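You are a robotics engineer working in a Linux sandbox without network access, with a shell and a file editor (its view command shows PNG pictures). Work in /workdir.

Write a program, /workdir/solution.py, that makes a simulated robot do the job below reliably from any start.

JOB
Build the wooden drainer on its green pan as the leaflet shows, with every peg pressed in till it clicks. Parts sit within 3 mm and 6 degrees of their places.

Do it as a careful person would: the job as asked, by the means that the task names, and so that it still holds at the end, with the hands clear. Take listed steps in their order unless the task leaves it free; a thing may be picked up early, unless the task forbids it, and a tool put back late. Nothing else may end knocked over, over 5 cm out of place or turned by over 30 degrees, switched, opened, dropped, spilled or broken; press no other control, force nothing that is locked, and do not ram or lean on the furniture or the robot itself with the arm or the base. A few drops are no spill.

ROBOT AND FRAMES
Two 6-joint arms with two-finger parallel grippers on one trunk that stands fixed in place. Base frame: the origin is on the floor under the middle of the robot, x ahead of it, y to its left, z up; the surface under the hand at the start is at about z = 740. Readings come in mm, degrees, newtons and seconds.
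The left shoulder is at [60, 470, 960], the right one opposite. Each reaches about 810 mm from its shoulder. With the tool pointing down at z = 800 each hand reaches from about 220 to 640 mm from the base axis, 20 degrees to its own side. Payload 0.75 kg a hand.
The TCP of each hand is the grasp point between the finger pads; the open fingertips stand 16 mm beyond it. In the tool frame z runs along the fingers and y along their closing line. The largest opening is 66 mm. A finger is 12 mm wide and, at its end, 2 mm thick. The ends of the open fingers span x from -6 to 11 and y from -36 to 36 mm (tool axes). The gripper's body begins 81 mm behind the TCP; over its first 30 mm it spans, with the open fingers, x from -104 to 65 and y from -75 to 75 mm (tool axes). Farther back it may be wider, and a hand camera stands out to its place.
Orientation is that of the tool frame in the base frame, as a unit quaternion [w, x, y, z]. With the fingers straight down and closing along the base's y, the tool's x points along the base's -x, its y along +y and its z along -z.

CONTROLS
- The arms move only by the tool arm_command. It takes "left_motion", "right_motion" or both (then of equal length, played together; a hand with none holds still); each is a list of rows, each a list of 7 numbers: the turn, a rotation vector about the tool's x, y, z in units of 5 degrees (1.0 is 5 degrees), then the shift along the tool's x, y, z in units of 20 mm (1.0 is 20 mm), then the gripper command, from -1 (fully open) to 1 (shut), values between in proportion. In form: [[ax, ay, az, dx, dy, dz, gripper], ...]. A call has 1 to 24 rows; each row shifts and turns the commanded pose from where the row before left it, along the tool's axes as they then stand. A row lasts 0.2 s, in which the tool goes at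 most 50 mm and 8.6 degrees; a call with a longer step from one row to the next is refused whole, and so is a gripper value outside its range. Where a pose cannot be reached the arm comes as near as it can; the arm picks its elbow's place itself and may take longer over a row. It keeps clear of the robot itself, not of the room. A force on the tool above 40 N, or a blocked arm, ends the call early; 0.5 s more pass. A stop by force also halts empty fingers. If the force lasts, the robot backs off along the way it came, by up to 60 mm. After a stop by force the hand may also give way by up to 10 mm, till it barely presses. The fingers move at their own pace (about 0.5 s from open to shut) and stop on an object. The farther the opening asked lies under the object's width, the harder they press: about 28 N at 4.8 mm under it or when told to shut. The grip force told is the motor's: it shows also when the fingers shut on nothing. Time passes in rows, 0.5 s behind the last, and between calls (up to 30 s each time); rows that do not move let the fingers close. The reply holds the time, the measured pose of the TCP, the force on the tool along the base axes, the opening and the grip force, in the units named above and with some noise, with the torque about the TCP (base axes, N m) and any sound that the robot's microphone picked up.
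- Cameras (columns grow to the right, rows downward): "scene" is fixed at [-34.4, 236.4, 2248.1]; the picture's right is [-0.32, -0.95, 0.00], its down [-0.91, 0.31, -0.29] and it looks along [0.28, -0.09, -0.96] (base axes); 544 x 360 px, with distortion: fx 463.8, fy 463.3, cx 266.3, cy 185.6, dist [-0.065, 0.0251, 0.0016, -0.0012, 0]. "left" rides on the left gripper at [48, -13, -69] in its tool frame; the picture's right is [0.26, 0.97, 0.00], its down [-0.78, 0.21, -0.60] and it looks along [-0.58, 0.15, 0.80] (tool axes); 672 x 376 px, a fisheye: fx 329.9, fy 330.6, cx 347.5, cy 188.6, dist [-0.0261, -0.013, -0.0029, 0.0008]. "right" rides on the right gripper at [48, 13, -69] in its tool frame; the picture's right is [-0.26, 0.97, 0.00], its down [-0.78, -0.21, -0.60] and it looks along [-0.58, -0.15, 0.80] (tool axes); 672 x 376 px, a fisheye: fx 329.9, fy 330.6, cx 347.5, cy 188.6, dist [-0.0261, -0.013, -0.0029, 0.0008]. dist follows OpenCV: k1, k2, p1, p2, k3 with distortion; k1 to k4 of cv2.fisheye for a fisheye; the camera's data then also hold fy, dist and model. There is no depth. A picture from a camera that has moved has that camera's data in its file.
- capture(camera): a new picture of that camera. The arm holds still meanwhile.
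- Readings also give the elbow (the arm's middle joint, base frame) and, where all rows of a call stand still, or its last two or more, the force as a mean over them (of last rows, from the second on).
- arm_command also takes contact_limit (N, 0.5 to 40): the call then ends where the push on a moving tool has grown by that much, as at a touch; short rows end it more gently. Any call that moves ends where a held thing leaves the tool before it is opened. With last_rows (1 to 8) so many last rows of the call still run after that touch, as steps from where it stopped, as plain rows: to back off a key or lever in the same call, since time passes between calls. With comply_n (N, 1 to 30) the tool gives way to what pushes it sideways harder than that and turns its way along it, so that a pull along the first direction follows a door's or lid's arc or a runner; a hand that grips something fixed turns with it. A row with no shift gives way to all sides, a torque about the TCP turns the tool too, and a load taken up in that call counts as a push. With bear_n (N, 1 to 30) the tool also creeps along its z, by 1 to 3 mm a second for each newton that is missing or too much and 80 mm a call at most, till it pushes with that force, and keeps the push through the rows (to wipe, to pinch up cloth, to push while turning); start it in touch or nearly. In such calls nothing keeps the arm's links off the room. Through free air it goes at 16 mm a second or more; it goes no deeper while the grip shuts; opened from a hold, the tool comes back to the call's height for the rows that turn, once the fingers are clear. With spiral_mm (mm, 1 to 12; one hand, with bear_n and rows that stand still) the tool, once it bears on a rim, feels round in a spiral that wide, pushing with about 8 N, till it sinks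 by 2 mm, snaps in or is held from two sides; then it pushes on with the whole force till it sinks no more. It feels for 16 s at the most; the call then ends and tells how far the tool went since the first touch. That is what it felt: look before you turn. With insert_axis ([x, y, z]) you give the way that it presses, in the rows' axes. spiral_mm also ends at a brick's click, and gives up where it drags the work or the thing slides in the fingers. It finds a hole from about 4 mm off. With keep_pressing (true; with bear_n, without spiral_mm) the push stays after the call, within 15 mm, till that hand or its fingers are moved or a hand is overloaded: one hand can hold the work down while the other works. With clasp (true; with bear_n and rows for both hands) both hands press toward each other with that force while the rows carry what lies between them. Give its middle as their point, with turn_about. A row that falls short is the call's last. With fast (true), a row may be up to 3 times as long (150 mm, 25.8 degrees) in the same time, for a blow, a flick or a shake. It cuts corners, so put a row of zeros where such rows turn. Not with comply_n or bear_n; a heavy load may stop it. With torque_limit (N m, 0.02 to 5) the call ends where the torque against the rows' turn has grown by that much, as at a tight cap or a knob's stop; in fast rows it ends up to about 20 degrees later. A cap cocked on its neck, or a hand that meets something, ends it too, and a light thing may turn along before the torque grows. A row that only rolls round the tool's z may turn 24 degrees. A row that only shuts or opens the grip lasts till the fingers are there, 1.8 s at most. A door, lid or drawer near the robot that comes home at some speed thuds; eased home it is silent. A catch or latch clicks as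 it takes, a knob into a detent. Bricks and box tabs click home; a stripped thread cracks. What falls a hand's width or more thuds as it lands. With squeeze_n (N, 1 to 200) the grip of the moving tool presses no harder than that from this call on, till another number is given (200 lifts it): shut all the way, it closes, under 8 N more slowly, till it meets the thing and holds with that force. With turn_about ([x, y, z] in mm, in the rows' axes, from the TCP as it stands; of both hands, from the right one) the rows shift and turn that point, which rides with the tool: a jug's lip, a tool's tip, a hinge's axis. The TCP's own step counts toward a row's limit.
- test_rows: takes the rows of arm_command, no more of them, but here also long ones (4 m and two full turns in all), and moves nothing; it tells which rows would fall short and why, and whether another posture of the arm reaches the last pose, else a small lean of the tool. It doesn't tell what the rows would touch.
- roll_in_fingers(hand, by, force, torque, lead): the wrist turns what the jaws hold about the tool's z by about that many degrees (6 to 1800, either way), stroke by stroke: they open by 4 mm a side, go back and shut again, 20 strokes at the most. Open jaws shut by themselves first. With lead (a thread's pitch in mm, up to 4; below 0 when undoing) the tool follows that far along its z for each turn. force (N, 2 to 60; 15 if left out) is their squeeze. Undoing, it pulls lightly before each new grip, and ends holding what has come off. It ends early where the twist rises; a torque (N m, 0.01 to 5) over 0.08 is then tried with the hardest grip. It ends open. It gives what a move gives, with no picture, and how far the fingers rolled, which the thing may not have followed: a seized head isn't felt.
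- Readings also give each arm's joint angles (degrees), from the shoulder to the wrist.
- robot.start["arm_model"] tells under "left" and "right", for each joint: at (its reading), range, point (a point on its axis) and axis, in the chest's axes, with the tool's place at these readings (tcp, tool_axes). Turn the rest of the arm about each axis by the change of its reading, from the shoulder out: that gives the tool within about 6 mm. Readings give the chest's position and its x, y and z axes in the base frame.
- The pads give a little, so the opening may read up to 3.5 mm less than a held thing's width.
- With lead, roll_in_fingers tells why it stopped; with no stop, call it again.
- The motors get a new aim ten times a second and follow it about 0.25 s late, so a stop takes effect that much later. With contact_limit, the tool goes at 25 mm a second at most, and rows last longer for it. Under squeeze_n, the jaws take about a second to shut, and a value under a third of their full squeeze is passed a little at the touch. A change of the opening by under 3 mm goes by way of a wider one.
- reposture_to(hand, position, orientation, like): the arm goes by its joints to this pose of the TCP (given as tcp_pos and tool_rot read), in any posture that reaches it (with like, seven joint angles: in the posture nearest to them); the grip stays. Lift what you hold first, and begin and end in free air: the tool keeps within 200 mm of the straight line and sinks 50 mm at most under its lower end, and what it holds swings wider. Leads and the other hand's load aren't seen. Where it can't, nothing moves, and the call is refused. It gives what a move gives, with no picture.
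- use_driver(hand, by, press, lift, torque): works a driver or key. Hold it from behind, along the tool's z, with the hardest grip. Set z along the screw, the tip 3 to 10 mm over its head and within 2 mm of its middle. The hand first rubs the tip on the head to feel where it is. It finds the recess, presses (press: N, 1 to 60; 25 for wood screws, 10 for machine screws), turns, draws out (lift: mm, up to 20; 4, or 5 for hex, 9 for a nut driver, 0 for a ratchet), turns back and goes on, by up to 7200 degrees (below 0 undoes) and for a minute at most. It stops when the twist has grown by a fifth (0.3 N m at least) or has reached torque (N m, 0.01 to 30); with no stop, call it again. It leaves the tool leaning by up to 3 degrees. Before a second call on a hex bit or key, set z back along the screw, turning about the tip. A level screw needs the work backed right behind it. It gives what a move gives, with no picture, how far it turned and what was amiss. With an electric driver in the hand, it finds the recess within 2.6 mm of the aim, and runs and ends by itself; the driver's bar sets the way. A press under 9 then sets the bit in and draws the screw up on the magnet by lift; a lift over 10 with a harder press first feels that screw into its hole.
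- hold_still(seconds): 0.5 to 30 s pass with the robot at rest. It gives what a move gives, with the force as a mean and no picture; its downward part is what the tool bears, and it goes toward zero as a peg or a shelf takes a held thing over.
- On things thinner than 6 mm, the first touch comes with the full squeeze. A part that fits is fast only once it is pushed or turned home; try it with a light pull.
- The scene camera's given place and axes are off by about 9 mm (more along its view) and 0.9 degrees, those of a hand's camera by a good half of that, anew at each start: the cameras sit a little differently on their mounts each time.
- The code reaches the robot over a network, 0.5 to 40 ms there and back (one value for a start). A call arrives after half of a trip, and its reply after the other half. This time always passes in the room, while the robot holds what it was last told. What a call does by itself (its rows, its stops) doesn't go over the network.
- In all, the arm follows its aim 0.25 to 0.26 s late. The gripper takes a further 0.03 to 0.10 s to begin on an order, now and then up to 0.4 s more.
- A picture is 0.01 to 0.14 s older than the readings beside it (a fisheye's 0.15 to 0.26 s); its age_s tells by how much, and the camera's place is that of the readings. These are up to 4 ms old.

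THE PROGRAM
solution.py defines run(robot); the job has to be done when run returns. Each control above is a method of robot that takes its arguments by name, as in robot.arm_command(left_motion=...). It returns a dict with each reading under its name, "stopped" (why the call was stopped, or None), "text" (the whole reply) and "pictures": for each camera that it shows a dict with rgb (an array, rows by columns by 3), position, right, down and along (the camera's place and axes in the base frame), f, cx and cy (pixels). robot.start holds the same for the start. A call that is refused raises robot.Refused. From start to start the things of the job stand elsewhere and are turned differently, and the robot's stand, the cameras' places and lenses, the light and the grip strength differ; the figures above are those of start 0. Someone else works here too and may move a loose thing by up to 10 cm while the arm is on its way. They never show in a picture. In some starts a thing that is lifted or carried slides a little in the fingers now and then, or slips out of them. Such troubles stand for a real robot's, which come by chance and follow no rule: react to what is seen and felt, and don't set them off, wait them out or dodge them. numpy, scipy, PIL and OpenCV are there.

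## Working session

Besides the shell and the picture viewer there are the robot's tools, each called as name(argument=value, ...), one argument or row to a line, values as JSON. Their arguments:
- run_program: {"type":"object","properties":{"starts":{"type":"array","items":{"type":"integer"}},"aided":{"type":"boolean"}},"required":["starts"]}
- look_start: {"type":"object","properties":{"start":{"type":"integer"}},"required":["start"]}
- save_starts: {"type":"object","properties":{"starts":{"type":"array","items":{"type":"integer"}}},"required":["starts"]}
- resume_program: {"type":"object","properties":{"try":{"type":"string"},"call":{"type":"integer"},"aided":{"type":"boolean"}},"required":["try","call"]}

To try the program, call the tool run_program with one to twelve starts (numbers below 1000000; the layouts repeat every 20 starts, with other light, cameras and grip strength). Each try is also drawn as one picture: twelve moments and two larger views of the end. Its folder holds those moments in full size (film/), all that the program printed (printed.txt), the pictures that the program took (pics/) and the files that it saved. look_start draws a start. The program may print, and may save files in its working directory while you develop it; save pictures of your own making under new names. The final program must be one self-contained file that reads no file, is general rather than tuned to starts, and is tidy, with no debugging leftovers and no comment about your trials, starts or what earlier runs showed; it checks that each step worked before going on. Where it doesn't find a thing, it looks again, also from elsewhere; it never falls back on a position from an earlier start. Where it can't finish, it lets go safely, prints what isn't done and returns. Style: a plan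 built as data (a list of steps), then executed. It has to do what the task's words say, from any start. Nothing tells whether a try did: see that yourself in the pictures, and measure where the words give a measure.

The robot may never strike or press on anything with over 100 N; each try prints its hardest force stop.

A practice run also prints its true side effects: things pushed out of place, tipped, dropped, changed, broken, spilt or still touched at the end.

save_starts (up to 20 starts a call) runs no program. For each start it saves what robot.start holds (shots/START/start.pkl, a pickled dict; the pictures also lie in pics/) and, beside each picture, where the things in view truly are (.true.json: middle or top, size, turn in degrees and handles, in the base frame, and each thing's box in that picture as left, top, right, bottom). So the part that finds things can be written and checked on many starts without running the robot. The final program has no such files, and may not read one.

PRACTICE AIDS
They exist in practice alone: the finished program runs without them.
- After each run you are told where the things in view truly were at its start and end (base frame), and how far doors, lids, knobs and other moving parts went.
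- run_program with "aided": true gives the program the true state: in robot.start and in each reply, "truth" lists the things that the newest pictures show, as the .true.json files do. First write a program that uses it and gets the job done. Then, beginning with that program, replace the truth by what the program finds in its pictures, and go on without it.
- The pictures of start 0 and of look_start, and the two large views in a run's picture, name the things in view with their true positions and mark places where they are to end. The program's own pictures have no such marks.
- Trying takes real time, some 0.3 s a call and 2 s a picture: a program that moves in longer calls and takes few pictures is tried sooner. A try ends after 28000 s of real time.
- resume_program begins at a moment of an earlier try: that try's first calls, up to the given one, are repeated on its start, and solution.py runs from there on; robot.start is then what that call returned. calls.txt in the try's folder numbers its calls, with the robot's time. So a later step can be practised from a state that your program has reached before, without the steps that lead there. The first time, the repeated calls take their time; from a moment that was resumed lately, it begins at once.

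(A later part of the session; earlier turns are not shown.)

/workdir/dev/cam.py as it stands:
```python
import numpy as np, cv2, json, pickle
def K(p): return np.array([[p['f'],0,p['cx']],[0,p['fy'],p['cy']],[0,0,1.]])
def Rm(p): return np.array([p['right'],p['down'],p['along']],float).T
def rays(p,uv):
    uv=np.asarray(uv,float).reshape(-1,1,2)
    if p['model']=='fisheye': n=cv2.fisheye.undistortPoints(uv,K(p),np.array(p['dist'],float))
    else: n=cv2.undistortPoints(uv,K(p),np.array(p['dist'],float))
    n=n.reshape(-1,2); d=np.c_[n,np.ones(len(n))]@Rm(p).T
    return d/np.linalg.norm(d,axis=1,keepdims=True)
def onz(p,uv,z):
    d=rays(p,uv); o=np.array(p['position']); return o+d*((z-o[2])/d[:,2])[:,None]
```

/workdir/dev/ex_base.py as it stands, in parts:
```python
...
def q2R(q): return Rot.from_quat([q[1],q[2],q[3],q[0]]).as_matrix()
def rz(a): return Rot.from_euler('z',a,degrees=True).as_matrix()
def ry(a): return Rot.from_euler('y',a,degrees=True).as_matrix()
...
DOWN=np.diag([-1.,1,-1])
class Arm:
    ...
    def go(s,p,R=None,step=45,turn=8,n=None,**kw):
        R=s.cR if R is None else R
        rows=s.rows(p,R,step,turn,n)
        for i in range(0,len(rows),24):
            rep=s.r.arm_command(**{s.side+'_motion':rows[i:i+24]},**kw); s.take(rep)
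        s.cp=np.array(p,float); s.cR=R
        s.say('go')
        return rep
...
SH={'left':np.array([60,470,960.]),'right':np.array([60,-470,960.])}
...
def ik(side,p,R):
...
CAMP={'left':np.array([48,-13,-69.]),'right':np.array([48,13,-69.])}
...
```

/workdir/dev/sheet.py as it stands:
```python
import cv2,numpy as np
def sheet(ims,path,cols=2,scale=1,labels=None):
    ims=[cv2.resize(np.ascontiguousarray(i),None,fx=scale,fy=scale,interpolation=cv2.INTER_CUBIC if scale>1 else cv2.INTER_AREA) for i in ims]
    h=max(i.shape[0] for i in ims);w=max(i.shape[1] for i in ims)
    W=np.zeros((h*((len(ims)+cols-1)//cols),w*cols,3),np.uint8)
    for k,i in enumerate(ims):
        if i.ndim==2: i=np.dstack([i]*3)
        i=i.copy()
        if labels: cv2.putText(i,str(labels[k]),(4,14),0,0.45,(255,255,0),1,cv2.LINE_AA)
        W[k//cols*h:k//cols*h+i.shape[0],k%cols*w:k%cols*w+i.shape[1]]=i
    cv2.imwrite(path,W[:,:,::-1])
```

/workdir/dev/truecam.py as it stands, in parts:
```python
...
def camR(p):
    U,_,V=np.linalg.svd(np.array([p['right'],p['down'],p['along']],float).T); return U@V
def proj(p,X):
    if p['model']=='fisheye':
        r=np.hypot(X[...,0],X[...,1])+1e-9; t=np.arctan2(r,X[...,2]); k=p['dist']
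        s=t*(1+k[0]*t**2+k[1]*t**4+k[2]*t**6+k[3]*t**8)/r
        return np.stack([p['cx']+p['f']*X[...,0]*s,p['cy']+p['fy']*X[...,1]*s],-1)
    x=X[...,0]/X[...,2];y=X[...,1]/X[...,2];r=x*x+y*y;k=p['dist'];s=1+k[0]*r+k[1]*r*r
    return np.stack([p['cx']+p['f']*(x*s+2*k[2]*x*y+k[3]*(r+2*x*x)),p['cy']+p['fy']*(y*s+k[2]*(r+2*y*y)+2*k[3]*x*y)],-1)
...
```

```bash
cd /workdir
cat dev/ex_base.py > solution.py; cat >> solution.py <<'E'
def run(robot):
    np.set_printoptions(suppress=True,precision=2,linewidth=200)
    L=Arm(robot,'left');Rr=Arm(robot,'right')
    say=Arm.say
    Arm.say=lambda s,t:None
    log=[('start',None,robot.start)]
    rng=np.random.default_rng(1)
    tr=robot.start['truth']; pan=np.array(tr[0]['centre']); peg=np.array([t for t in tr if 'peg' in t['name']][0]['centre'])
    rail=np.array([t for t in tr if 'glass' in t['name']][0]['centre'])
    def cap(a,tag):
        rep=robot.capture(camera=a.side); log.append((tag,dict(a.rep,cmd=(a.cp.copy(),a.cR.copy())),rep)); return rep
    def tour(a,n,targets,zmin):
        k=0
        while k<n:
            pt=targets[k%len(targets)]+np.r_[rng.uniform(-40,40,2),0]
            b=np.degrees(np.arctan2(*(pt-SH[a.side])[1::-1]))
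            R=rz(b+rng.uniform(-50,50))@ry(-rng.uniform(-10,50))@rz(rng.uniform(-50,50))@DOWN
            d=R@np.array([-.4,.1 if a.side=='left' else -.1,.91])
            p=pt-d*rng.uniform(150,300)-R@CAMP[a.side]
            if p[2]<zmin or p[0]>pan[0]+70 or R[2,2]>-.6: continue
            rv=Rot.from_matrix(a.cR.T@R).as_rotvec()
            qs=[ik(a.side,a.cp+(p-a.cp)*t,a.cR@Rot.from_rotvec(rv*t).as_matrix()) for t in np.linspace(0,1,12)]
            if any(q is None or q[4]<15 or abs(q[3])>85 for q in qs): continue
            a.go(p,R,step=35,turn=7); a.go(p,R); cap(a,'tour'); k+=1
    def fingers(a,P,R):
        a.go(P,R)
        for g in (-1,-.5,0,.4,.65,1):
            a.g=g; a.go(P,R,n=3); cap(a,'fing')
        a.g=-1; a.go(P,R,n=3)
    Rr.go([350,-560,1000],DOWN)
    tour(L,24,[pan+[0,-90,0],pan+[0,110,0],pan+[0,200,0]],830)
    fingers(L,[pan[0]-20,pan[1]+60,850],rz(-50)@ry(-25)@DOWN)
    L.go([350,560,1000],DOWN)
    log.append(('scene',None,robot.capture(camera='scene')))
    tour(Rr,24,[pan+[0,-90,0],peg+[48,-40,0],peg+[100,20,0]],915)
    fingers(Rr,[pan[0]-20,pan[1]-60,900],rz(50)@ry(-25)@DOWN)
    Rr.go([350,-450,1000],DOWN)
    pickle.dump(log,open('log.pkl','wb'))
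    L.g=1
    Arm.say=say
    P=pan+[-20,160,0]; R=rz(-40)@ry(-15)@DOWN
    L.go([P[0],P[1],800],R)
    for z in (760,750,740,730): L.go([P[0],P[1],z],step=10)
    rep=L.go(L.cp+[-70,0,0],step=8)
    print(robot.capture(camera='scene')['truth'][0])
    L.go(L.cp+[0,0,100])
E
```

```text
(no output)
```

run_program(
  starts=[10,14,13],
  aided=true,
)

```text
start 10: the program ran to its end; ended at 193 s after 184 calls; force stops 1, the hardest at 40 N; side effects: none; picture: runs/006_start10/film.png
truly, at the start (base frame, mm): green drainer pan middle [403.0, 41.0, 747.0], turned -93.0 degrees; notched bearer middle [475.0, 310.0, 761.0], turned -90.0 degrees; notched bearer middle [458.0, 255.0, 761.0], turned -83.0 degrees; plate rail middle [573.0, 543.0, 752.0], turned -173.0 degrees; plate rail middle [403.0, 363.0, 760.0], turned -1.0 degrees; glass rail middle [404.0, 413.0, 760.0], turned -1.0 degrees; cream cutlery pot middle [327.0, -460.0, 782.0], turned -91.0 degrees; green pot divider middle [475.0, -248.0, 798.0], turned -90.0 degrees; short drainer peg middle [270.0, -218.0, 786.0], turned -90.0 degrees; short drainer peg middle [270.0, -264.0, 786.0], turned -90.0 degrees; short drainer peg middle [270.0, -310.0, 786.0], turned -90.0 degrees; short drainer peg middle [270.0, -356.0, 786.0], turned -90.0 degrees; short drainer peg middle [270.0, -402.0, 786.0], turned -90.0 degrees; short drainer peg middle [318.0, -218.0, 786.0], turned -90.0 degrees; short drainer peg middle [318.0, -264.0, 786.0], turned -90.0 degrees; short drainer peg middle [318.0, -310.0, 786.0], turned -90.0 degrees
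truly, at the end (base frame, mm): green drainer pan middle [382.0, 42.0, 747.0], turned -88.0 degrees; notched bearer middle [475.0, 310.0, 761.0], turned -90.0 degrees; notched bearer middle [458.0, 255.0, 761.0], turned -83.0 degrees; plate rail middle [573.0, 543.0, 752.0], turned -173.0 degrees; plate rail middle [403.0, 363.0, 760.0], turned -1.0 degrees; glass rail middle [404.0, 413.0, 760.0], turned -1.0 degrees; cream cutlery pot middle [327.0, -460.0, 782.0], turned -91.0 degrees; green pot divider middle [475.0, -248.0, 798.0], turned -90.0 degrees; short drainer peg middle [270.0, -218.0, 786.0], turned -90.0 degrees; short drainer peg middle [270.0, -264.0, 786.0], turned -90.0 degrees; short drainer peg middle [270.0, -310.0, 786.0], turned -90.0 degrees; short drainer peg middle [270.0, -356.0, 786.0], turned -90.0 degrees; short drainer peg middle [270.0, -402.0, 786.0], turned -90.0 degrees; short drainer peg middle [318.0, -218.0, 786.0], turned -90.0 degrees; short drainer peg middle [318.0, -264.0, 786.0], turned -90.0 degrees; short drainer peg middle [318.0, -310.0, 786.0], turned -90.0 degrees
go left t 186.0 cmd [383. 201. 800.] err [-2.4  0.4  5.6] [-0.7  0.3  0. ] F [-8.7, 7.1, 3.4] w 0.2 None []
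go left t 187.3 cmd [383. 201. 760.] err [ 1.  -3.6  7.3] [-1.  -0.2 -0.2] F [-1.6, 2.1, 5.3] w 0.2 None []
go left t 188.0 cmd [383. 201. 750.] err [ 1.7 -3.9 11.2] [-1.1 -0.5 -0.2] F [-6.3, 6.9, 16.5] w 0.2 None []
go left t 189.1 cmd [383. 201. 740.] err [ 3.6 -6.9 21.4] [-1.9 -1.1 -0.3] F [-1.0, 0.1, 0.3] w 0.2 stopped in row 1 (left hand): the force on the tool passed its limit at 40 N (the readings are from after the stop); the commanded pose is now the measured one []
go left t 189.9 cmd [383. 201. 730.] err [ 6.  -8.4 31.1] [-2.5 -1.7 -0.2] F [-7.1, 5.8, 15.7] w 0.2 None []
go left t 192.2 cmd [313. 201. 730.] err [ 21.6 -11.   31.4] [-3.8 -3.2  1. ] F [18.9, -7.5, 6.6] w 0.2 None []
{'name': 'green drainer pan', 'centre': [384.0, 42.0, 747.0], 'size': [350.0, 204.0, 14.0], 'yaw': -88.0, 'tilt': 0, 'foot_top_z': [740.0, 754.0]}
go left t 193.3 cmd [313. 201. 830.] err [-0.8  1.1  9. ] [-0.7 -0.4  0.1] F [-0.3, 1.3, -9.2] w 0.2 None []

start 14: the program ran to its end; ended at 177 s after 184 calls; force stops 1, the hardest at 40 N; side effects: none; picture: runs/006_start14/film.png
truly, at the start (base frame, mm): green drainer pan middle [533.0, 28.0, 747.0], turned -83.0 degrees; notched bearer middle [522.0, 321.0, 761.0], turned -90.0 degrees; notched bearer middle [523.0, 271.0, 761.0], turned -90.0 degrees; plate rail middle [474.0, 553.0, 756.0], turned 36.0 degrees; plate rail middle [522.0, 371.0, 760.0], turned 0.0 degrees; glass rail middle [522.0, 421.0, 760.0], turned 0.0 degrees; cream cutlery pot middle [705.0, -356.0, 789.0], turned 109.0 degrees; green pot divider middle [625.0, -248.0, 798.0], turned -90.0 degrees; short drainer peg middle [420.0, -218.0, 786.0], turned -90.0 degrees; short drainer peg middle [420.0, -264.0, 786.0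], turned -90.0 degrees; short drainer peg middle [420.0, -310.0, 786.0], turned -90.0 degrees; short drainer peg middle [420.0, -356.0, 786.0], turned -90.0 degrees; short drainer peg middle [420.0, -402.0, 786.0], turned -90.0 degrees; short drainer peg middle [468.0, -218.0, 786.0], turned -90.0 degrees; short drainer peg middle [468.0, -264.0, 786.0], turned -90.0 degrees; short drainer peg middle [468.0, -310.0, 786.0], turned -90.0 degrees
truly, at the end (base frame, mm): green drainer pan middle [528.0, 31.0, 747.0], turned -81.0 degrees; notched bearer middle [522.0, 321.0, 761.0], turned -90.0 degrees; notched bearer middle [523.0, 271.0, 761.0], turned -90.0 degrees; plate rail middle [474.0, 553.0, 756.0], turned 36.0 degrees; plate rail middle [522.0, 371.0, 760.0], turned 0.0 degrees; glass rail middle [522.0, 421.0, 760.0], turned 0.0 degrees; cream cutlery pot middle [705.0, -356.0, 789.0], turned 109.0 degrees; green pot divider middle [625.0, -248.0, 798.0], turned -90.0 degrees; short drainer peg middle [420.0, -218.0, 786.0], turned -90.0 degrees; short drainer peg middle [420.0, -264.0, 786.0], turned -90.0 degrees; short drainer peg middle [420.0, -310.0, 786.0], turned -90.0 degrees; short drainer peg middle [420.0, -356.0, 786.0], turned -90.0 degrees; short drainer peg middle [420.0, -402.0, 786.0], turned -90.0 degrees; short drainer peg middle [468.0, -218.0, 786.0], turned -90.0 degrees; short drainer peg middle [468.0, -264.0, 786.0], turned -90.0 degrees; short drainer peg middle [468.0, -310.0, 786.0], turned -90.0 degrees
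go left t 169.7 cmd [513. 188. 800.] err [-2.6  0.3  4.2] [-0.7  0.3  0.1] F [-14.0, 8.7, 3.0] w 0.0 None []
go left t 171.0 cmd [513. 188. 760.] err [ 1.3 -1.9  5.8] [-0.9 -0.2 -0.1] F [-5.6, 3.9, 5.0] w 0.0 None []
go left t 171.7 cmd [513. 188. 750.] err [ 2.1 -3.2 12.6] [-1.1 -0.6 -0. ] F [-18.8, 10.6, 17.5] w 0.0 None []
go left t 172.4 cmd [513. 188. 740.] err [ 6.  -5.7 22.4] [-1.7 -1.4  0.1] F [-20.2, 12.8, 23.8] w 0.0 None []
go left t 173.3 cmd [513. 188. 730.] err [ 7.9 -8.7 33. ] [-2.3 -2.1  0. ] F [4.6, -4.5, -0.3] w 0.0 stopped in row 1 (left hand): the force on the tool passed its limit at 40 N (the readings are from after the stop); the commanded pose is now the measured one []
go left t 175.6 cmd [443. 188. 730.] err [17.7 -8.3 33.6] [-2.4 -3.1  0.2] F [19.7, -11.1, -0.7] w 0.2 None []
{'name': 'green drainer pan', 'centre': [528.0, 31.0, 747.0], 'size': [350.0, 204.0, 14.0], 'yaw': -81.0, 'tilt': 0, 'foot_top_z': [740.0, 754.0]}
go left t 176.8 cmd [443. 188. 830.] err [-0.7 -0.2 14.1] [-1.1 -0.8  0. ] F [-2.3, 2.1, -9.6] w 0.0 None []

start 13: the program ran to its end; ended at 186 s after 184 calls; force stops 1, the hardest at 40 N; side effects: none; picture: runs/006_start13/film.png
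truly, at the start (base frame, mm): green drainer pan middle [491.0, 112.0, 747.0], turned -88.0 degrees; notched bearer middle [500.0, 391.0, 761.0], turned -94.0 degrees; notched bearer middle [497.0, 341.0, 761.0], turned -94.0 degrees; plate rail middle [527.0, 556.0, 760.0], turned -13.0 degrees; plate rail middle [504.0, 441.0, 760.0], turned -4.0 degrees; glass rail middle [507.0, 490.0, 760.0], turned -4.0 degrees; cream cutlery pot middle [625.0, -263.0, 790.0], turned 146.0 degrees; green pot divider middle [575.0, -148.0, 798.0], turned -90.0 degrees; short drainer peg middle [370.0, -118.0, 786.0], turned -90.0 degrees; short drainer peg middle [370.0, -164.0, 786.0], turned -90.0 degrees; short drainer peg middle [370.0, -210.0, 786.0], turned -90.0 degrees; short drainer peg middle [370.0, -256.0, 786.0], turned -90.0 degrees; short drainer peg middle [370.0, -302.0, 786.0], turned -90.0 degrees; short drainer peg middle [418.0, -118.0, 786.0], turned -90.0 degrees; short drainer peg middle [418.0, -164.0, 786.0], turned -90.0 degrees; short drainer peg middle [418.0, -210.0, 786.0], turned -90.0 degrees
truly, at the end (base frame, mm): green drainer pan middle [486.0, 111.0, 747.0], turned -86.0 degrees; notched bearer middle [500.0, 391.0, 761.0], turned -94.0 degrees; notched bearer middle [497.0, 341.0, 761.0], turned -94.0 degrees; plate rail middle [527.0, 556.0, 760.0], turned -13.0 degrees; plate rail middle [504.0, 441.0, 760.0], turned -4.0 degrees; glass rail middle [507.0, 490.0, 760.0], turned -4.0 degrees; cream cutlery pot middle [625.0, -263.0, 790.0], turned 146.0 degrees; green pot divider middle [575.0, -148.0, 798.0], turned -90.0 degrees; short drainer peg middle [370.0, -118.0, 786.0], turned -90.0 degrees; short drainer peg middle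 [370.0, -164.0, 786.0], turned -90.0 degrees; short drainer peg middle [370.0, -210.0, 786.0], turned -90.0 degrees; short drainer peg middle [370.0, -256.0, 786.0], turned -90.0 degrees; short drainer peg middle [370.0, -302.0, 786.0], turned -90.0 degrees; short drainer peg middle [418.0, -118.0, 786.0], turned -90.0 degrees; short drainer peg middle [418.0, -164.0, 786.0], turned -90.0 degrees; short drainer peg middle [418.0, -210.0, 786.0], turned -90.0 degrees
go left t 178.8 cmd [471. 272. 800.] err [-1.9 -1.5  7.7] [-0.7 -0.   0. ] F [-11.1, 5.1, 4.1] w 0.0 None []
go left t 180.1 cmd [471. 272. 760.] err [ 1.4 -3.8  6.7] [-0.9 -0.5 -0.3] F [-4.7, 0.6, 6.0] w 0.0 None []
go left t 180.8 cmd [471. 272. 750.] err [ 2.2 -3.9 12. ] [-1.1 -0.7 -0.2] F [-12.1, 6.4, 14.9] w 0.0 None []
go left t 181.5 cmd [471. 272. 740.] err [ 5.3 -5.4 21.9] [-1.6 -1.6 -0. ] F [-7.2, 3.6, 15.5] w 0.0 None []
go left t 182.4 cmd [471. 272. 730.] err [12.  -6.4 31.9] [-2.5 -3.1  1.5] F [-3.0, 3.5, 22.2] w 0.2 stopped in row 1 (left hand): the force on the tool passed its limit at 40 N (the readings are from after the stop); the commanded pose is now the measured one []
go left t 184.7 cmd [401. 272. 730.] err [14.3 -4.7 31.9] [-1.9 -2.9  0.2] F [15.3, -5.1, -3.8] w 0.0 None []
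{'name': 'green drainer pan', 'centre': [486.0, 111.0, 747.0], 'size': [350.0, 204.0, 14.0], 'yaw': -86.0, 'tilt': 0, 'foot_top_z': [740.0, 754.0]}
go left t 185.8 cmd [401. 272. 830.] err [ 1.5 -1.4 19.5] [-1.1 -0.9 -0.2] F [-0.9, 0.8, -9.5] w 0.0 None []
```

```bash
cd /workdir; mkdir -p data; cp runs/004_start10/log.pkl data/parts10.pkl; for s in 10 13 14; do ls -la runs/006_start$s/log.pkl; done
python3 - <<'E'
import pickle
for s in (10,13,14):
    log=pickle.load(open(f'runs/006_start{s}/log.pkl','rb'))
    pickle.dump(log[:32],open(f'data/tour{s}_left.pkl','wb')); pickle.dump(log[:1]+log[31:],open(f'data/tour{s}_right.pkl','wb'))
E
rm runs/006_start*/log.pkl
cat > dev/rect.py <<'E'
import sys; sys.path.insert(0,'/workdir/dev')
from truecam import *
from sheet import *
log=pickle.load(open('data/parts10.pkl','rb'))
def pic(i): return list(log[i][2]['pictures'].values())[0]
def pose(i,uv,X,off=(0,0)):
    p=pic(i); uv=np.array([671,375])-((np.array(uv,float)-off+.5)/1.2-.5); R0=camR(p);o0=np.array(p['position'])
    f=lambda v:np.r_[(proj(p,(np.array(X)-o0-v[3:])@(Rot.from_rotvec(v[:3],degrees=True).as_matrix()@R0))-uv).ravel(),v[:3]/3,v[3:]/10]
    s=least_squares(f,np.zeros(6)); print(i,s.x.round(1),s.fun[:-6].round(1))
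    return Rot.from_rotvec(s.x[:3],degrees=True).as_matrix()@R0,o0+s.x[3:]
def rect(p,R,o,O,ex,ey,xr,yr,sc,grid=10):
    xs=np.arange(xr[0],xr[1],1/sc);ys=np.arange(yr[1],yr[0],-1/sc)
    X=O+xs[None,:,None]*ex+ys[:,None,None]*ey
    uv=proj(p,(X-o)@R).astype(np.float32)
    im=cv2.remap(p['rgb'],uv[...,0],uv[...,1],cv2.INTER_CUBIC); im=(255*(im/255.)**.65).astype(np.uint8)
    for x in range(int(np.ceil(xr[0]/grid))*grid,int(xr[1]),grid):
        for y in range(int(np.ceil(yr[0]/grid))*grid,int(yr[1]),grid):
            cv2.circle(im,(int((x-xr[0])*sc),int((yr[1]-y)*sc)),2 if x%50==0 and y%50==0 else 0,(255,0,0) if x%50==0 or y%50==0 else (255,255,0),-1)
    return im
if __name__=='__main__':
    Rz=lambda a:Rot.from_euler('z',a,degrees=True).as_matrix()
    Rp=Rz(-93);Op=np.array([403,41,740.])
    W=lambda pts,R=Rp,O=Op:np.array(pts,float)@R.T+O
    R,o=pose(20,[(1058,952),(1178,930),(1270,1066),(1079,1101),(1048,1142),(1117,1123),(1062,1202),(1137,1180),(1082,1276),(1162,1250)],np.r_[W([(-172,-99,14),(-172,99,14),(172,99,14),(172,-99,14)]),[(270,-218,823),(318,-218,823),(270,-264,823),(318,-264,823),(270,-310,823),(318,-310,823)]],(806,902))
    p=pic(20)
    from cam import rays
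    q=dict(p,right=R[:,0],down=R[:,1],along=R[:,2])
    for top,bot in [((1184,1049),(1185,1158)),((1216,1105),(1207,1206)),((1254,1175),(1231,1257)),((1162,1250),(1168,1282))]:
        d=rays(q,np.array([671,375])-((np.array([top,bot],float)-(806,902)+.5)/1.2-.5))
        print([ (o+d[0]*(z-o[2])/d[0,2]).round(0) for z in (850,860,870,880)],[(o+d[1]*(z-o[2])/d[1,2]).round(0) for z in (755,765)])
    a=rect(p,R,o,Op+[0,0,9],Rp[:,0],Rp[:,1],(-185,185),(-110,110),3)
    R,o=pose(4,[(146,326),(478,152),(72,314),(572,52)],np.r_[W([(-172,99,14),(172,99,14)]),[(540,265,774),(475,-248,848)]])
    b=rect(pic(4),R,o,Op+[0,0,9],Rp[:,0],Rp[:,1],(-185,185),(-110,110),3)
    Rb=Rz(7);Ob=np.array([458,255,748.])
    R,o=pose(9,[(161,1735),(163,1773),(628,1714),(548,1457),(556,1490),(528,1384),(346,1468)],np.r_[W([(-88,9,26),(-88,-9,26),(88,-9,26)],Rb,Ob),W([(125,10,24),(125,-10,24)],Rz(-1),[403,363,748]),W([(125,10,24)],Rz(-1),[404,413,748]),W([(36,0,24)],Rz(-1),[403,363,748])],(0,1353))
    c=rect(pic(9),R,o,Ob+[0,0,26],Rb[:,0],Rb[:,1],(-100,100),(-20,20),5.5)
    sheet([a,b,c],'view/a.png',1)
E
python3 dev/rect.py
```

```text
-rw-r--r-- 1 agent agent 48633255 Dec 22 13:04 runs/006_start10/log.pkl
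-rw-r--r-- 1 agent agent 48632986 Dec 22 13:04 runs/006_start13/log.pkl
-rw-r--r-- 1 agent agent 48633202 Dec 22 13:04 runs/006_start14/log.pkl
20 [-1.8 -2.  -1.5 11.2 18.6 -6. ] [-0.4  2.   0.8 -1.5 -0.1  1.7  0.5 -1.7 -0.9 -0.5 -1.1 -0.6  0.6 -0.5
 -0.8 -0.7  2.3  1.5 -1.   0.6]
[array([ 374., -191.,  850.]), array([ 369., -202.,  860.]), array([ 365., -213.,  870.]), array([ 361., -224.,  880.])] [array([ 368., -216.,  755.]), array([ 365., -222.,  765.])]
[array([ 374., -245.,  850.]), array([ 370., -253.,  860.]), array([ 365., -261.,  870.]), array([ 361., -268.,  880.])] [array([ 368., -263.,  755.]), array([ 366., -268.,  765.])]
[array([ 374., -297.,  850.]), array([ 370., -302.,  860.]), array([ 365., -307.,  870.]), array([ 361., -312.,  880.])] [array([ 369., -308.,  755.]), array([ 366., -311.,  765.])]
[array([ 315., -320.,  850.]), array([ 314., -323.,  860.]), array([ 313., -327.,  870.]), array([ 312., -331.,  880.])] [array([ 320., -310.,  755.]), array([ 319., -313.,  765.])]
4 [-1.7 -1.8  1.7  2.9  0.5 -3.8] [ 1.9  1.7 -1.   1.2 -1.5 -1.9  0.4 -1.3]
9 [ 0.3 -1.   0.2 -6.4  1.7 -3.1] [ 1.   3.8 -1.7 -2.6 -1.2 -0.8  0.7  0.8  0.1 -2.8  1.3  1.4 -0.3  0.2]
```

View /workdir/view/a.png

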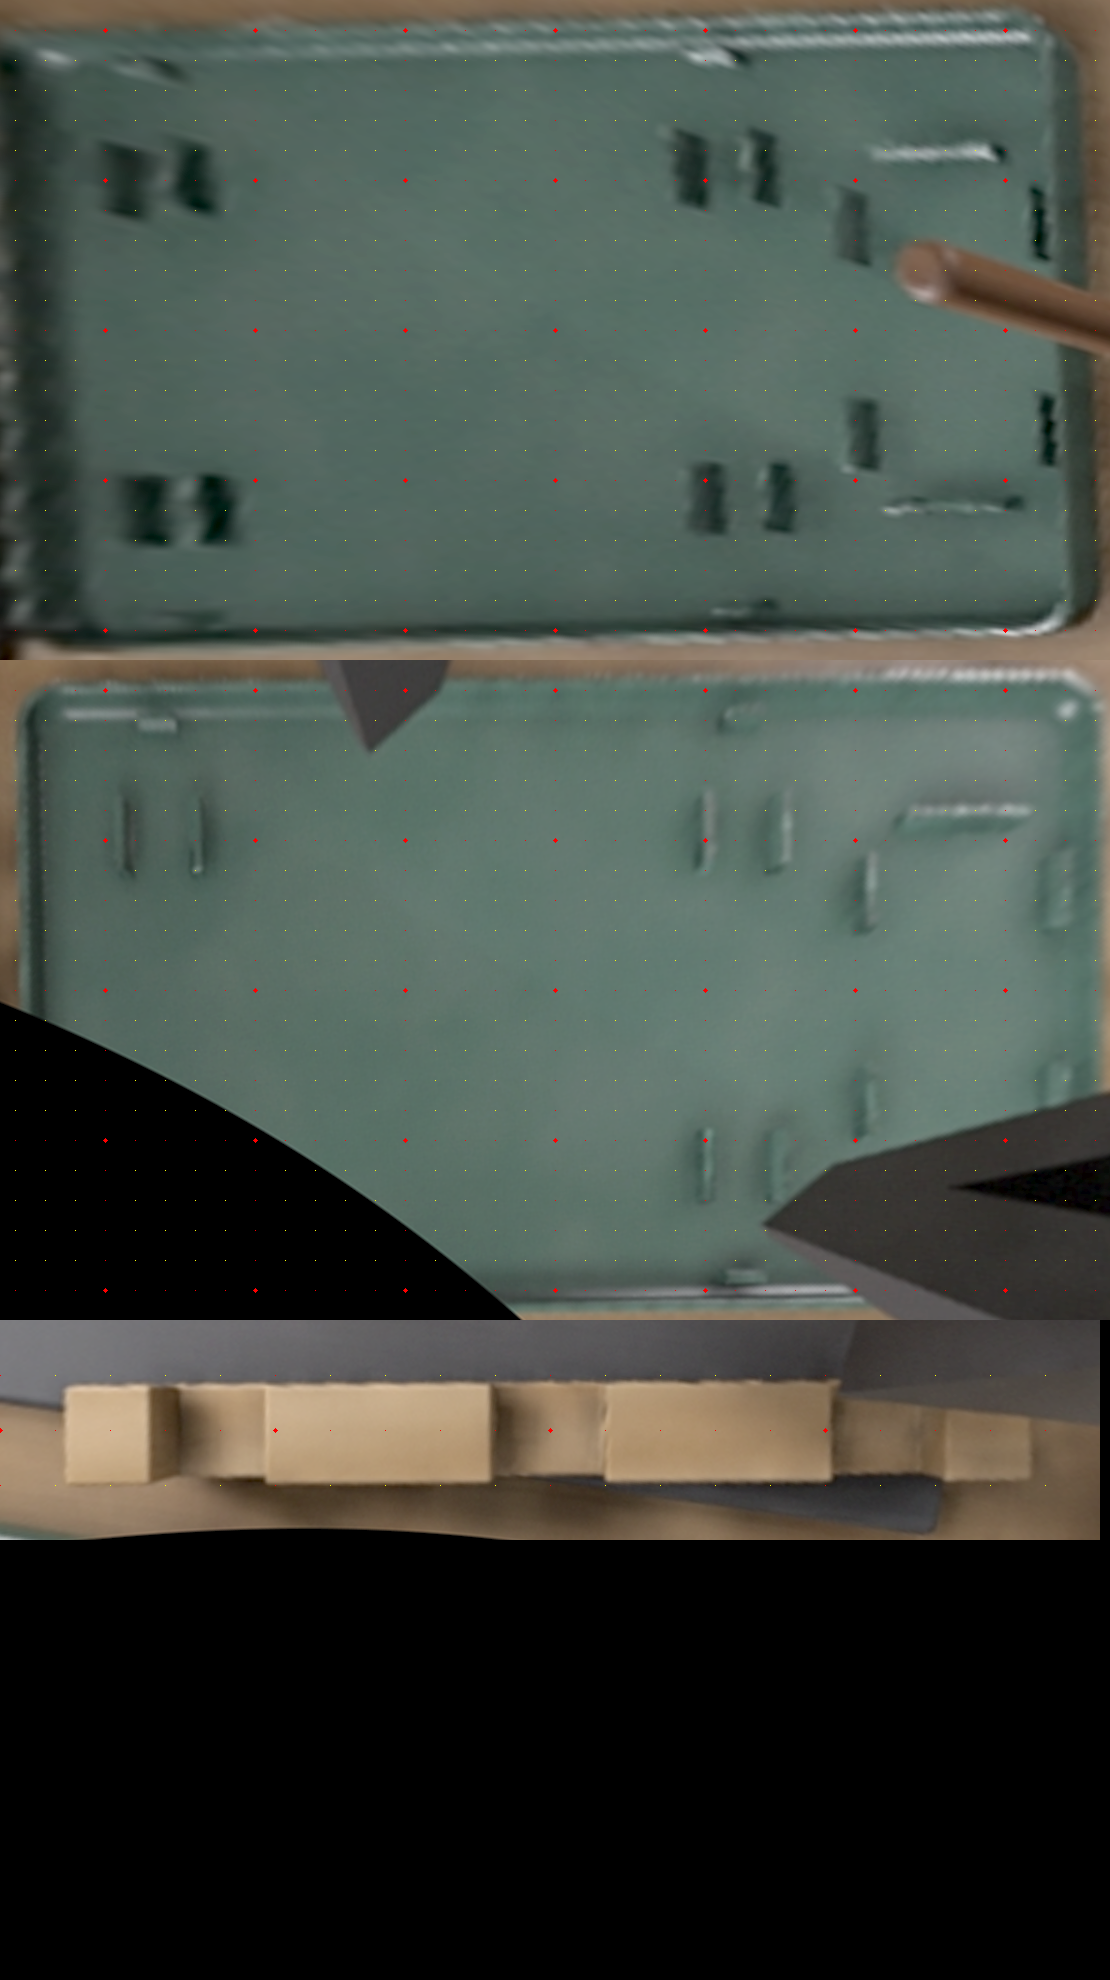

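```bash
cd /workdir
python3 - <<'E'
import sys,pickle; sys.path.insert(0,'dev')
from sheet import *
log=pickle.load(open('data/tour13_left.pkl','rb'))
F=[l for l in log if l[0]=='fing']
print([l[1]['left_gripper_width'] for l in F])
ims=[]
for k in (0,2,4):
    im=(255*(F[k][2]['pictures']['left']['rgb']/255.)**0.55).astype(np.uint8)[60:]
    im=cv2.resize(im,None,fx=2,fy=2,interpolation=cv2.INTER_CUBIC)
    ims.append(im)
sheet(ims,'view/a.png',1)
E
```

```text
[65.9, 49.9, 33.3, 20.0, 11.8, 0.0]
```

View /workdir/view/a.png

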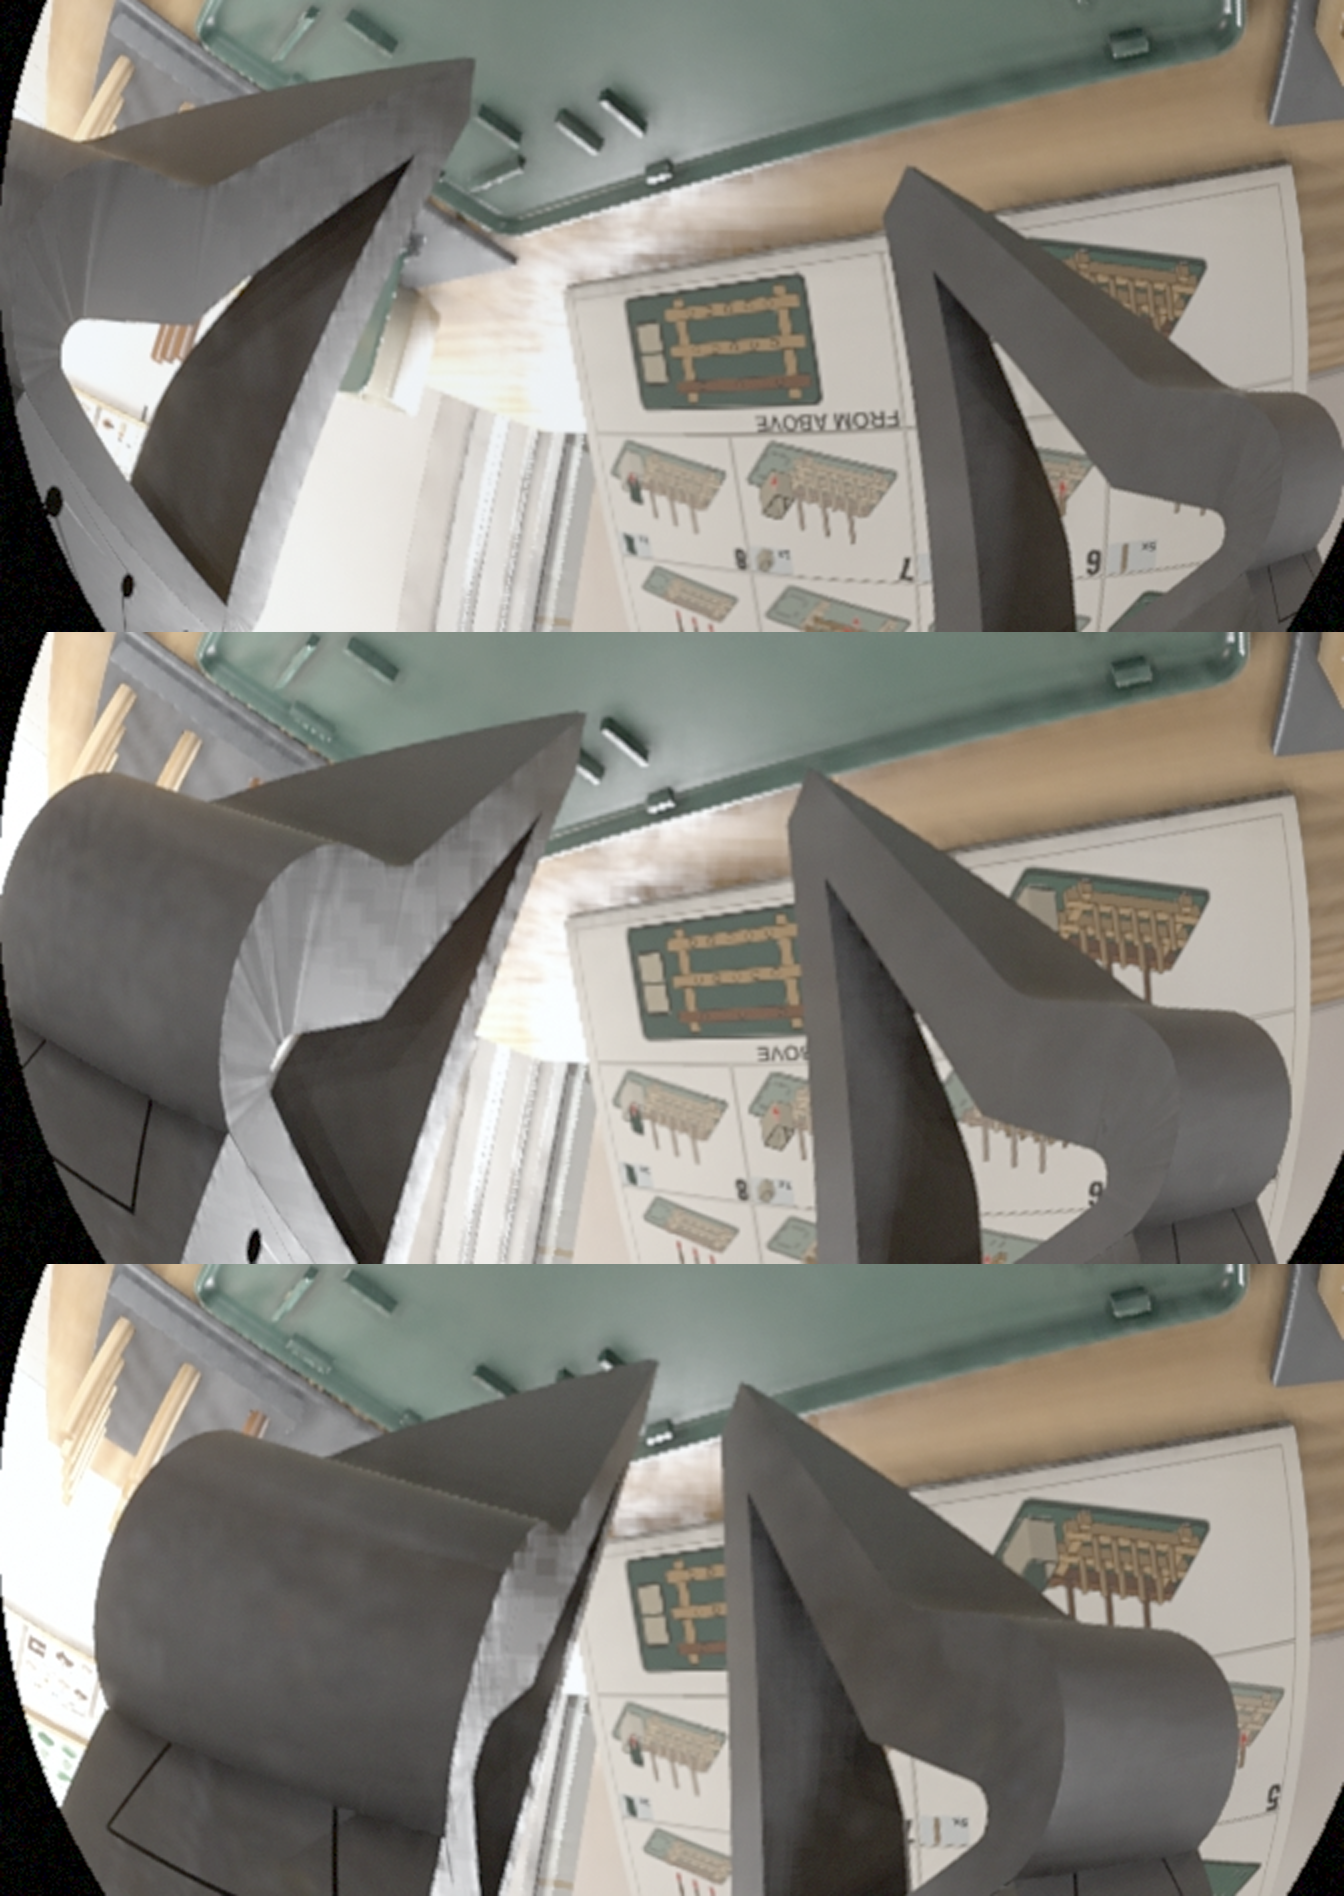

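```bash
cd /workdir; cat > dev/fing0.py <<'E'
import sys; sys.path.insert(0,'/workdir/dev')
from truecam import *
from cam import rays
from ex_base import q2R
np.set_printoptions(suppress=True,precision=3,linewidth=200)
# nominal mounts
M={}
for side in('left','right'):
    Rs=[];ps=[]
    for s in (10,13,14):
        log=pickle.load(open(f'data/tour{s}_{side}.pkl','rb'))
        rr=[];pp=[]
        for tag,a,b in log:
            if tag in('tour','fing') and side in b['pictures']:
                p=b['pictures'][side];R=q2R(a[side+'_tool_rot'])
                rr.append(R.T@camR(p));pp.append(R.T@(p['position']-np.array(a[side+'_tcp_pos'])))
        m=Rot.from_matrix(rr).mean()
        print(side,s,np.mean(pp,0),np.std(pp,0),(Rot.from_matrix(rr)*m.inv()).as_rotvec(degrees=True).std(0),p['f'],p['cx'],p['cy'],p['dist'])
        Rs+=rr;ps+=pp
    M[side]=(Rot.from_matrix(Rs).mean().as_matrix(),np.mean(ps,0));print(M[side][0].T.round(4),Rot.from_matrix(M[side][0]).as_euler('ZYZ',degrees=True))
log=pickle.load(open('data/tour13_left.pkl','rb'))
p=[l for l in log if l[0]=='fing'][0][2]['pictures']['left']
R,o=M['left'];q=dict(p,right=R[:,0],down=R[:,1],along=R[:,2])
W=np.array([65.9,33.3,11.8])
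def tri(name,sg,pts):
    uv=(np.array(pts,float)+.5)/2-.5+[0,60];d=rays(q,uv);O=o-np.outer(sg*W/2,[0,1,0])
    A=sum(np.eye(3)-np.outer(x,x) for x in d);b=sum((np.eye(3)-np.outer(x,x))@y for x,y in zip(d,O))
    X=np.linalg.solve(A,b);print(name,sg,X.round(1),[np.linalg.norm(np.cross(X-y,x)).round(1) for x,y in zip(d,O)])
tri('near',-1,[(473,59),(585,80),(657,97)]);tri('far',-1,[(472,116),(578,142),(645,155)])
tri('near',1,[(909,168),(808,138),(741,120)]);tri('far',1,[(885,222),(789,190),(724,175)])
tri('apex',-1,[(413,155),(542,180),(615,235)]);tri('apex',1,[(934,271),(826,246),(750,229)])
tri('elbow',-1,[(215,186),(408,234),(560,268)]);tri('elbow',1,[(1145,385),(1020,360),(900,340)])
tri('in',-1,[(198,323),(383,386),(537,420)]);tri('in',1,[(1113,483),(985,482),(870,476)])
tri('junc',-1,[(100,141),(213,172),(323,190)]);tri('junc',1,[(1225,385),(1145,372),(1065,355)])
tri('kn',-1,[(20,395),(228,500),(440,568)]);tri('kn',1,[(1240,570),(1140,594),(1025,610)])
def line(name,sg,A,B):
    n=np.cross(rays(q,(np.array(A,float)+.5)/2-.5+[0,60]),rays(q,(np.array(B,float)+.5)/2-.5+[0,60]));n/=np.linalg.norm(n,axis=1)[:,None]
    print(name,sg,np.linalg.svd(n)[2][2],np.linalg.svd(n)[1])
line('inner',-1,[(472,116),(578,142),(645,155)],[(254,630),(387,630),(477,630)])
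line('inner',1,[(885,222),(789,190),(724,175)],[(934,630),(817,630),(731,630)])
line('outer',-1,[(465,59),(577,80),(649,97)],[(100,141),(213,172),(323,190)])
line('outer',1,[(915,167),(815,137),(748,120)],[(1225,385),(1145,372),(1065,355)])
E
python3 dev/fing0.py
```

```text
left 10 [ 48.098 -12.478 -69.194] [0.257 0.24  0.17 ] [0.045 0.051 0.044] 329.9 347.5 188.6 [-0.026 -0.013 -0.003  0.001]
left 13 [ 48.11  -12.412 -69.126] [0.245 0.192 0.148] [0.053 0.059 0.042] 329.9 347.5 188.6 [-0.026 -0.013 -0.003  0.001]
left 14 [ 43.817 -11.784 -63.77 ] [0.187 0.172 0.158] [0.044 0.072 0.043] 329.9 347.5 188.6 [-0.026 -0.013 -0.003  0.001]
[[ 0.256  0.967 -0.001]
 [-0.776  0.205 -0.597]
 [-0.577  0.153  0.802]] [165.138  36.639 -89.933]
right 10 [ 47.733  12.15  -68.471] [0.421 0.3   0.139] [0.05  0.044 0.04 ] 329.9 347.5 188.6 [-0.026 -0.013 -0.003  0.001]
right 13 [ 47.79   11.896 -68.247] [0.428 0.193 0.16 ] [0.054 0.048 0.05 ] 329.9 347.5 188.6 [-0.026 -0.013 -0.003  0.001]
right 14 [ 48.267  13.286 -68.451] [0.396 0.24  0.219] [0.077 0.045 0.05 ] 329.9 347.5 188.6 [-0.026 -0.013 -0.003  0.001]
[[-0.256  0.967 -0.001]
 [-0.775 -0.206 -0.597]
 [-0.578 -0.152  0.802]] [-165.205   36.678  -89.945]
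near -1 [10.6 -2.2 18.7] [np.float64(0.1), np.float64(0.2), np.float64(0.1)]
far -1 [ 0.6 -1.6 19.8] [np.float64(0.4), np.float64(0.4), np.float64(0.2)]
near 1 [10.4 -2.1 17.6] [np.float64(0.2), np.float64(0.3), np.float64(0.2)]
far 1 [ 1.  -1.9 17.6] [np.float64(0.8), np.float64(0.5), np.float64(0.4)]
apex -1 [ 4.6 -3.5 -2.8] [np.float64(1.4), np.float64(1.6), np.float64(3.0)]
apex 1 [3.5 0.3 1.2] [np.float64(0.1), np.float64(0.2), np.float64(0.1)]
elbow -1 [ 19.9  -8.1 -34.1] [np.float64(0.2), np.float64(0.2), np.float64(0.2)]
elbow 1 [ 20.9   3.2 -36. ] [np.float64(0.2), np.float64(0.2), np.float64(0.0)]
in -1 [ 11.9  -7.9 -40.4] [np.float64(0.3), np.float64(0.2), np.float64(0.1)]
in 1 [ 11.8   4.3 -40.6] [np.float64(0.3), np.float64(0.0), np.float64(0.2)]
junc -1 [ 18.5 -27.7 -29.9] [np.float64(0.2), np.float64(0.3), np.float64(0.2)]
junc 1 [ 21.2  19.8 -34.6] [np.float64(0.1), np.float64(0.2), np.float64(0.1)]
kn -1 [ 20.8 -10.1 -56.5] [np.float64(0.3), np.float64(0.3), np.float64(0.2)]
kn 1 [ 18.8   8.8 -55.5] [np.float64(0.1), np.float64(0.2), np.float64(0.1)]
inner -1 [-0.446 -0.15  -0.882] [1.717 0.224 0.002]
inner 1 [ 0.343 -0.084  0.935] [1.719 0.209 0.   ]
outer -1 [-0.145  0.45   0.881] [1.727 0.129 0.004]
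outer 1 [-0.189 -0.347  0.919] [1.73  0.083 0.   ]
```

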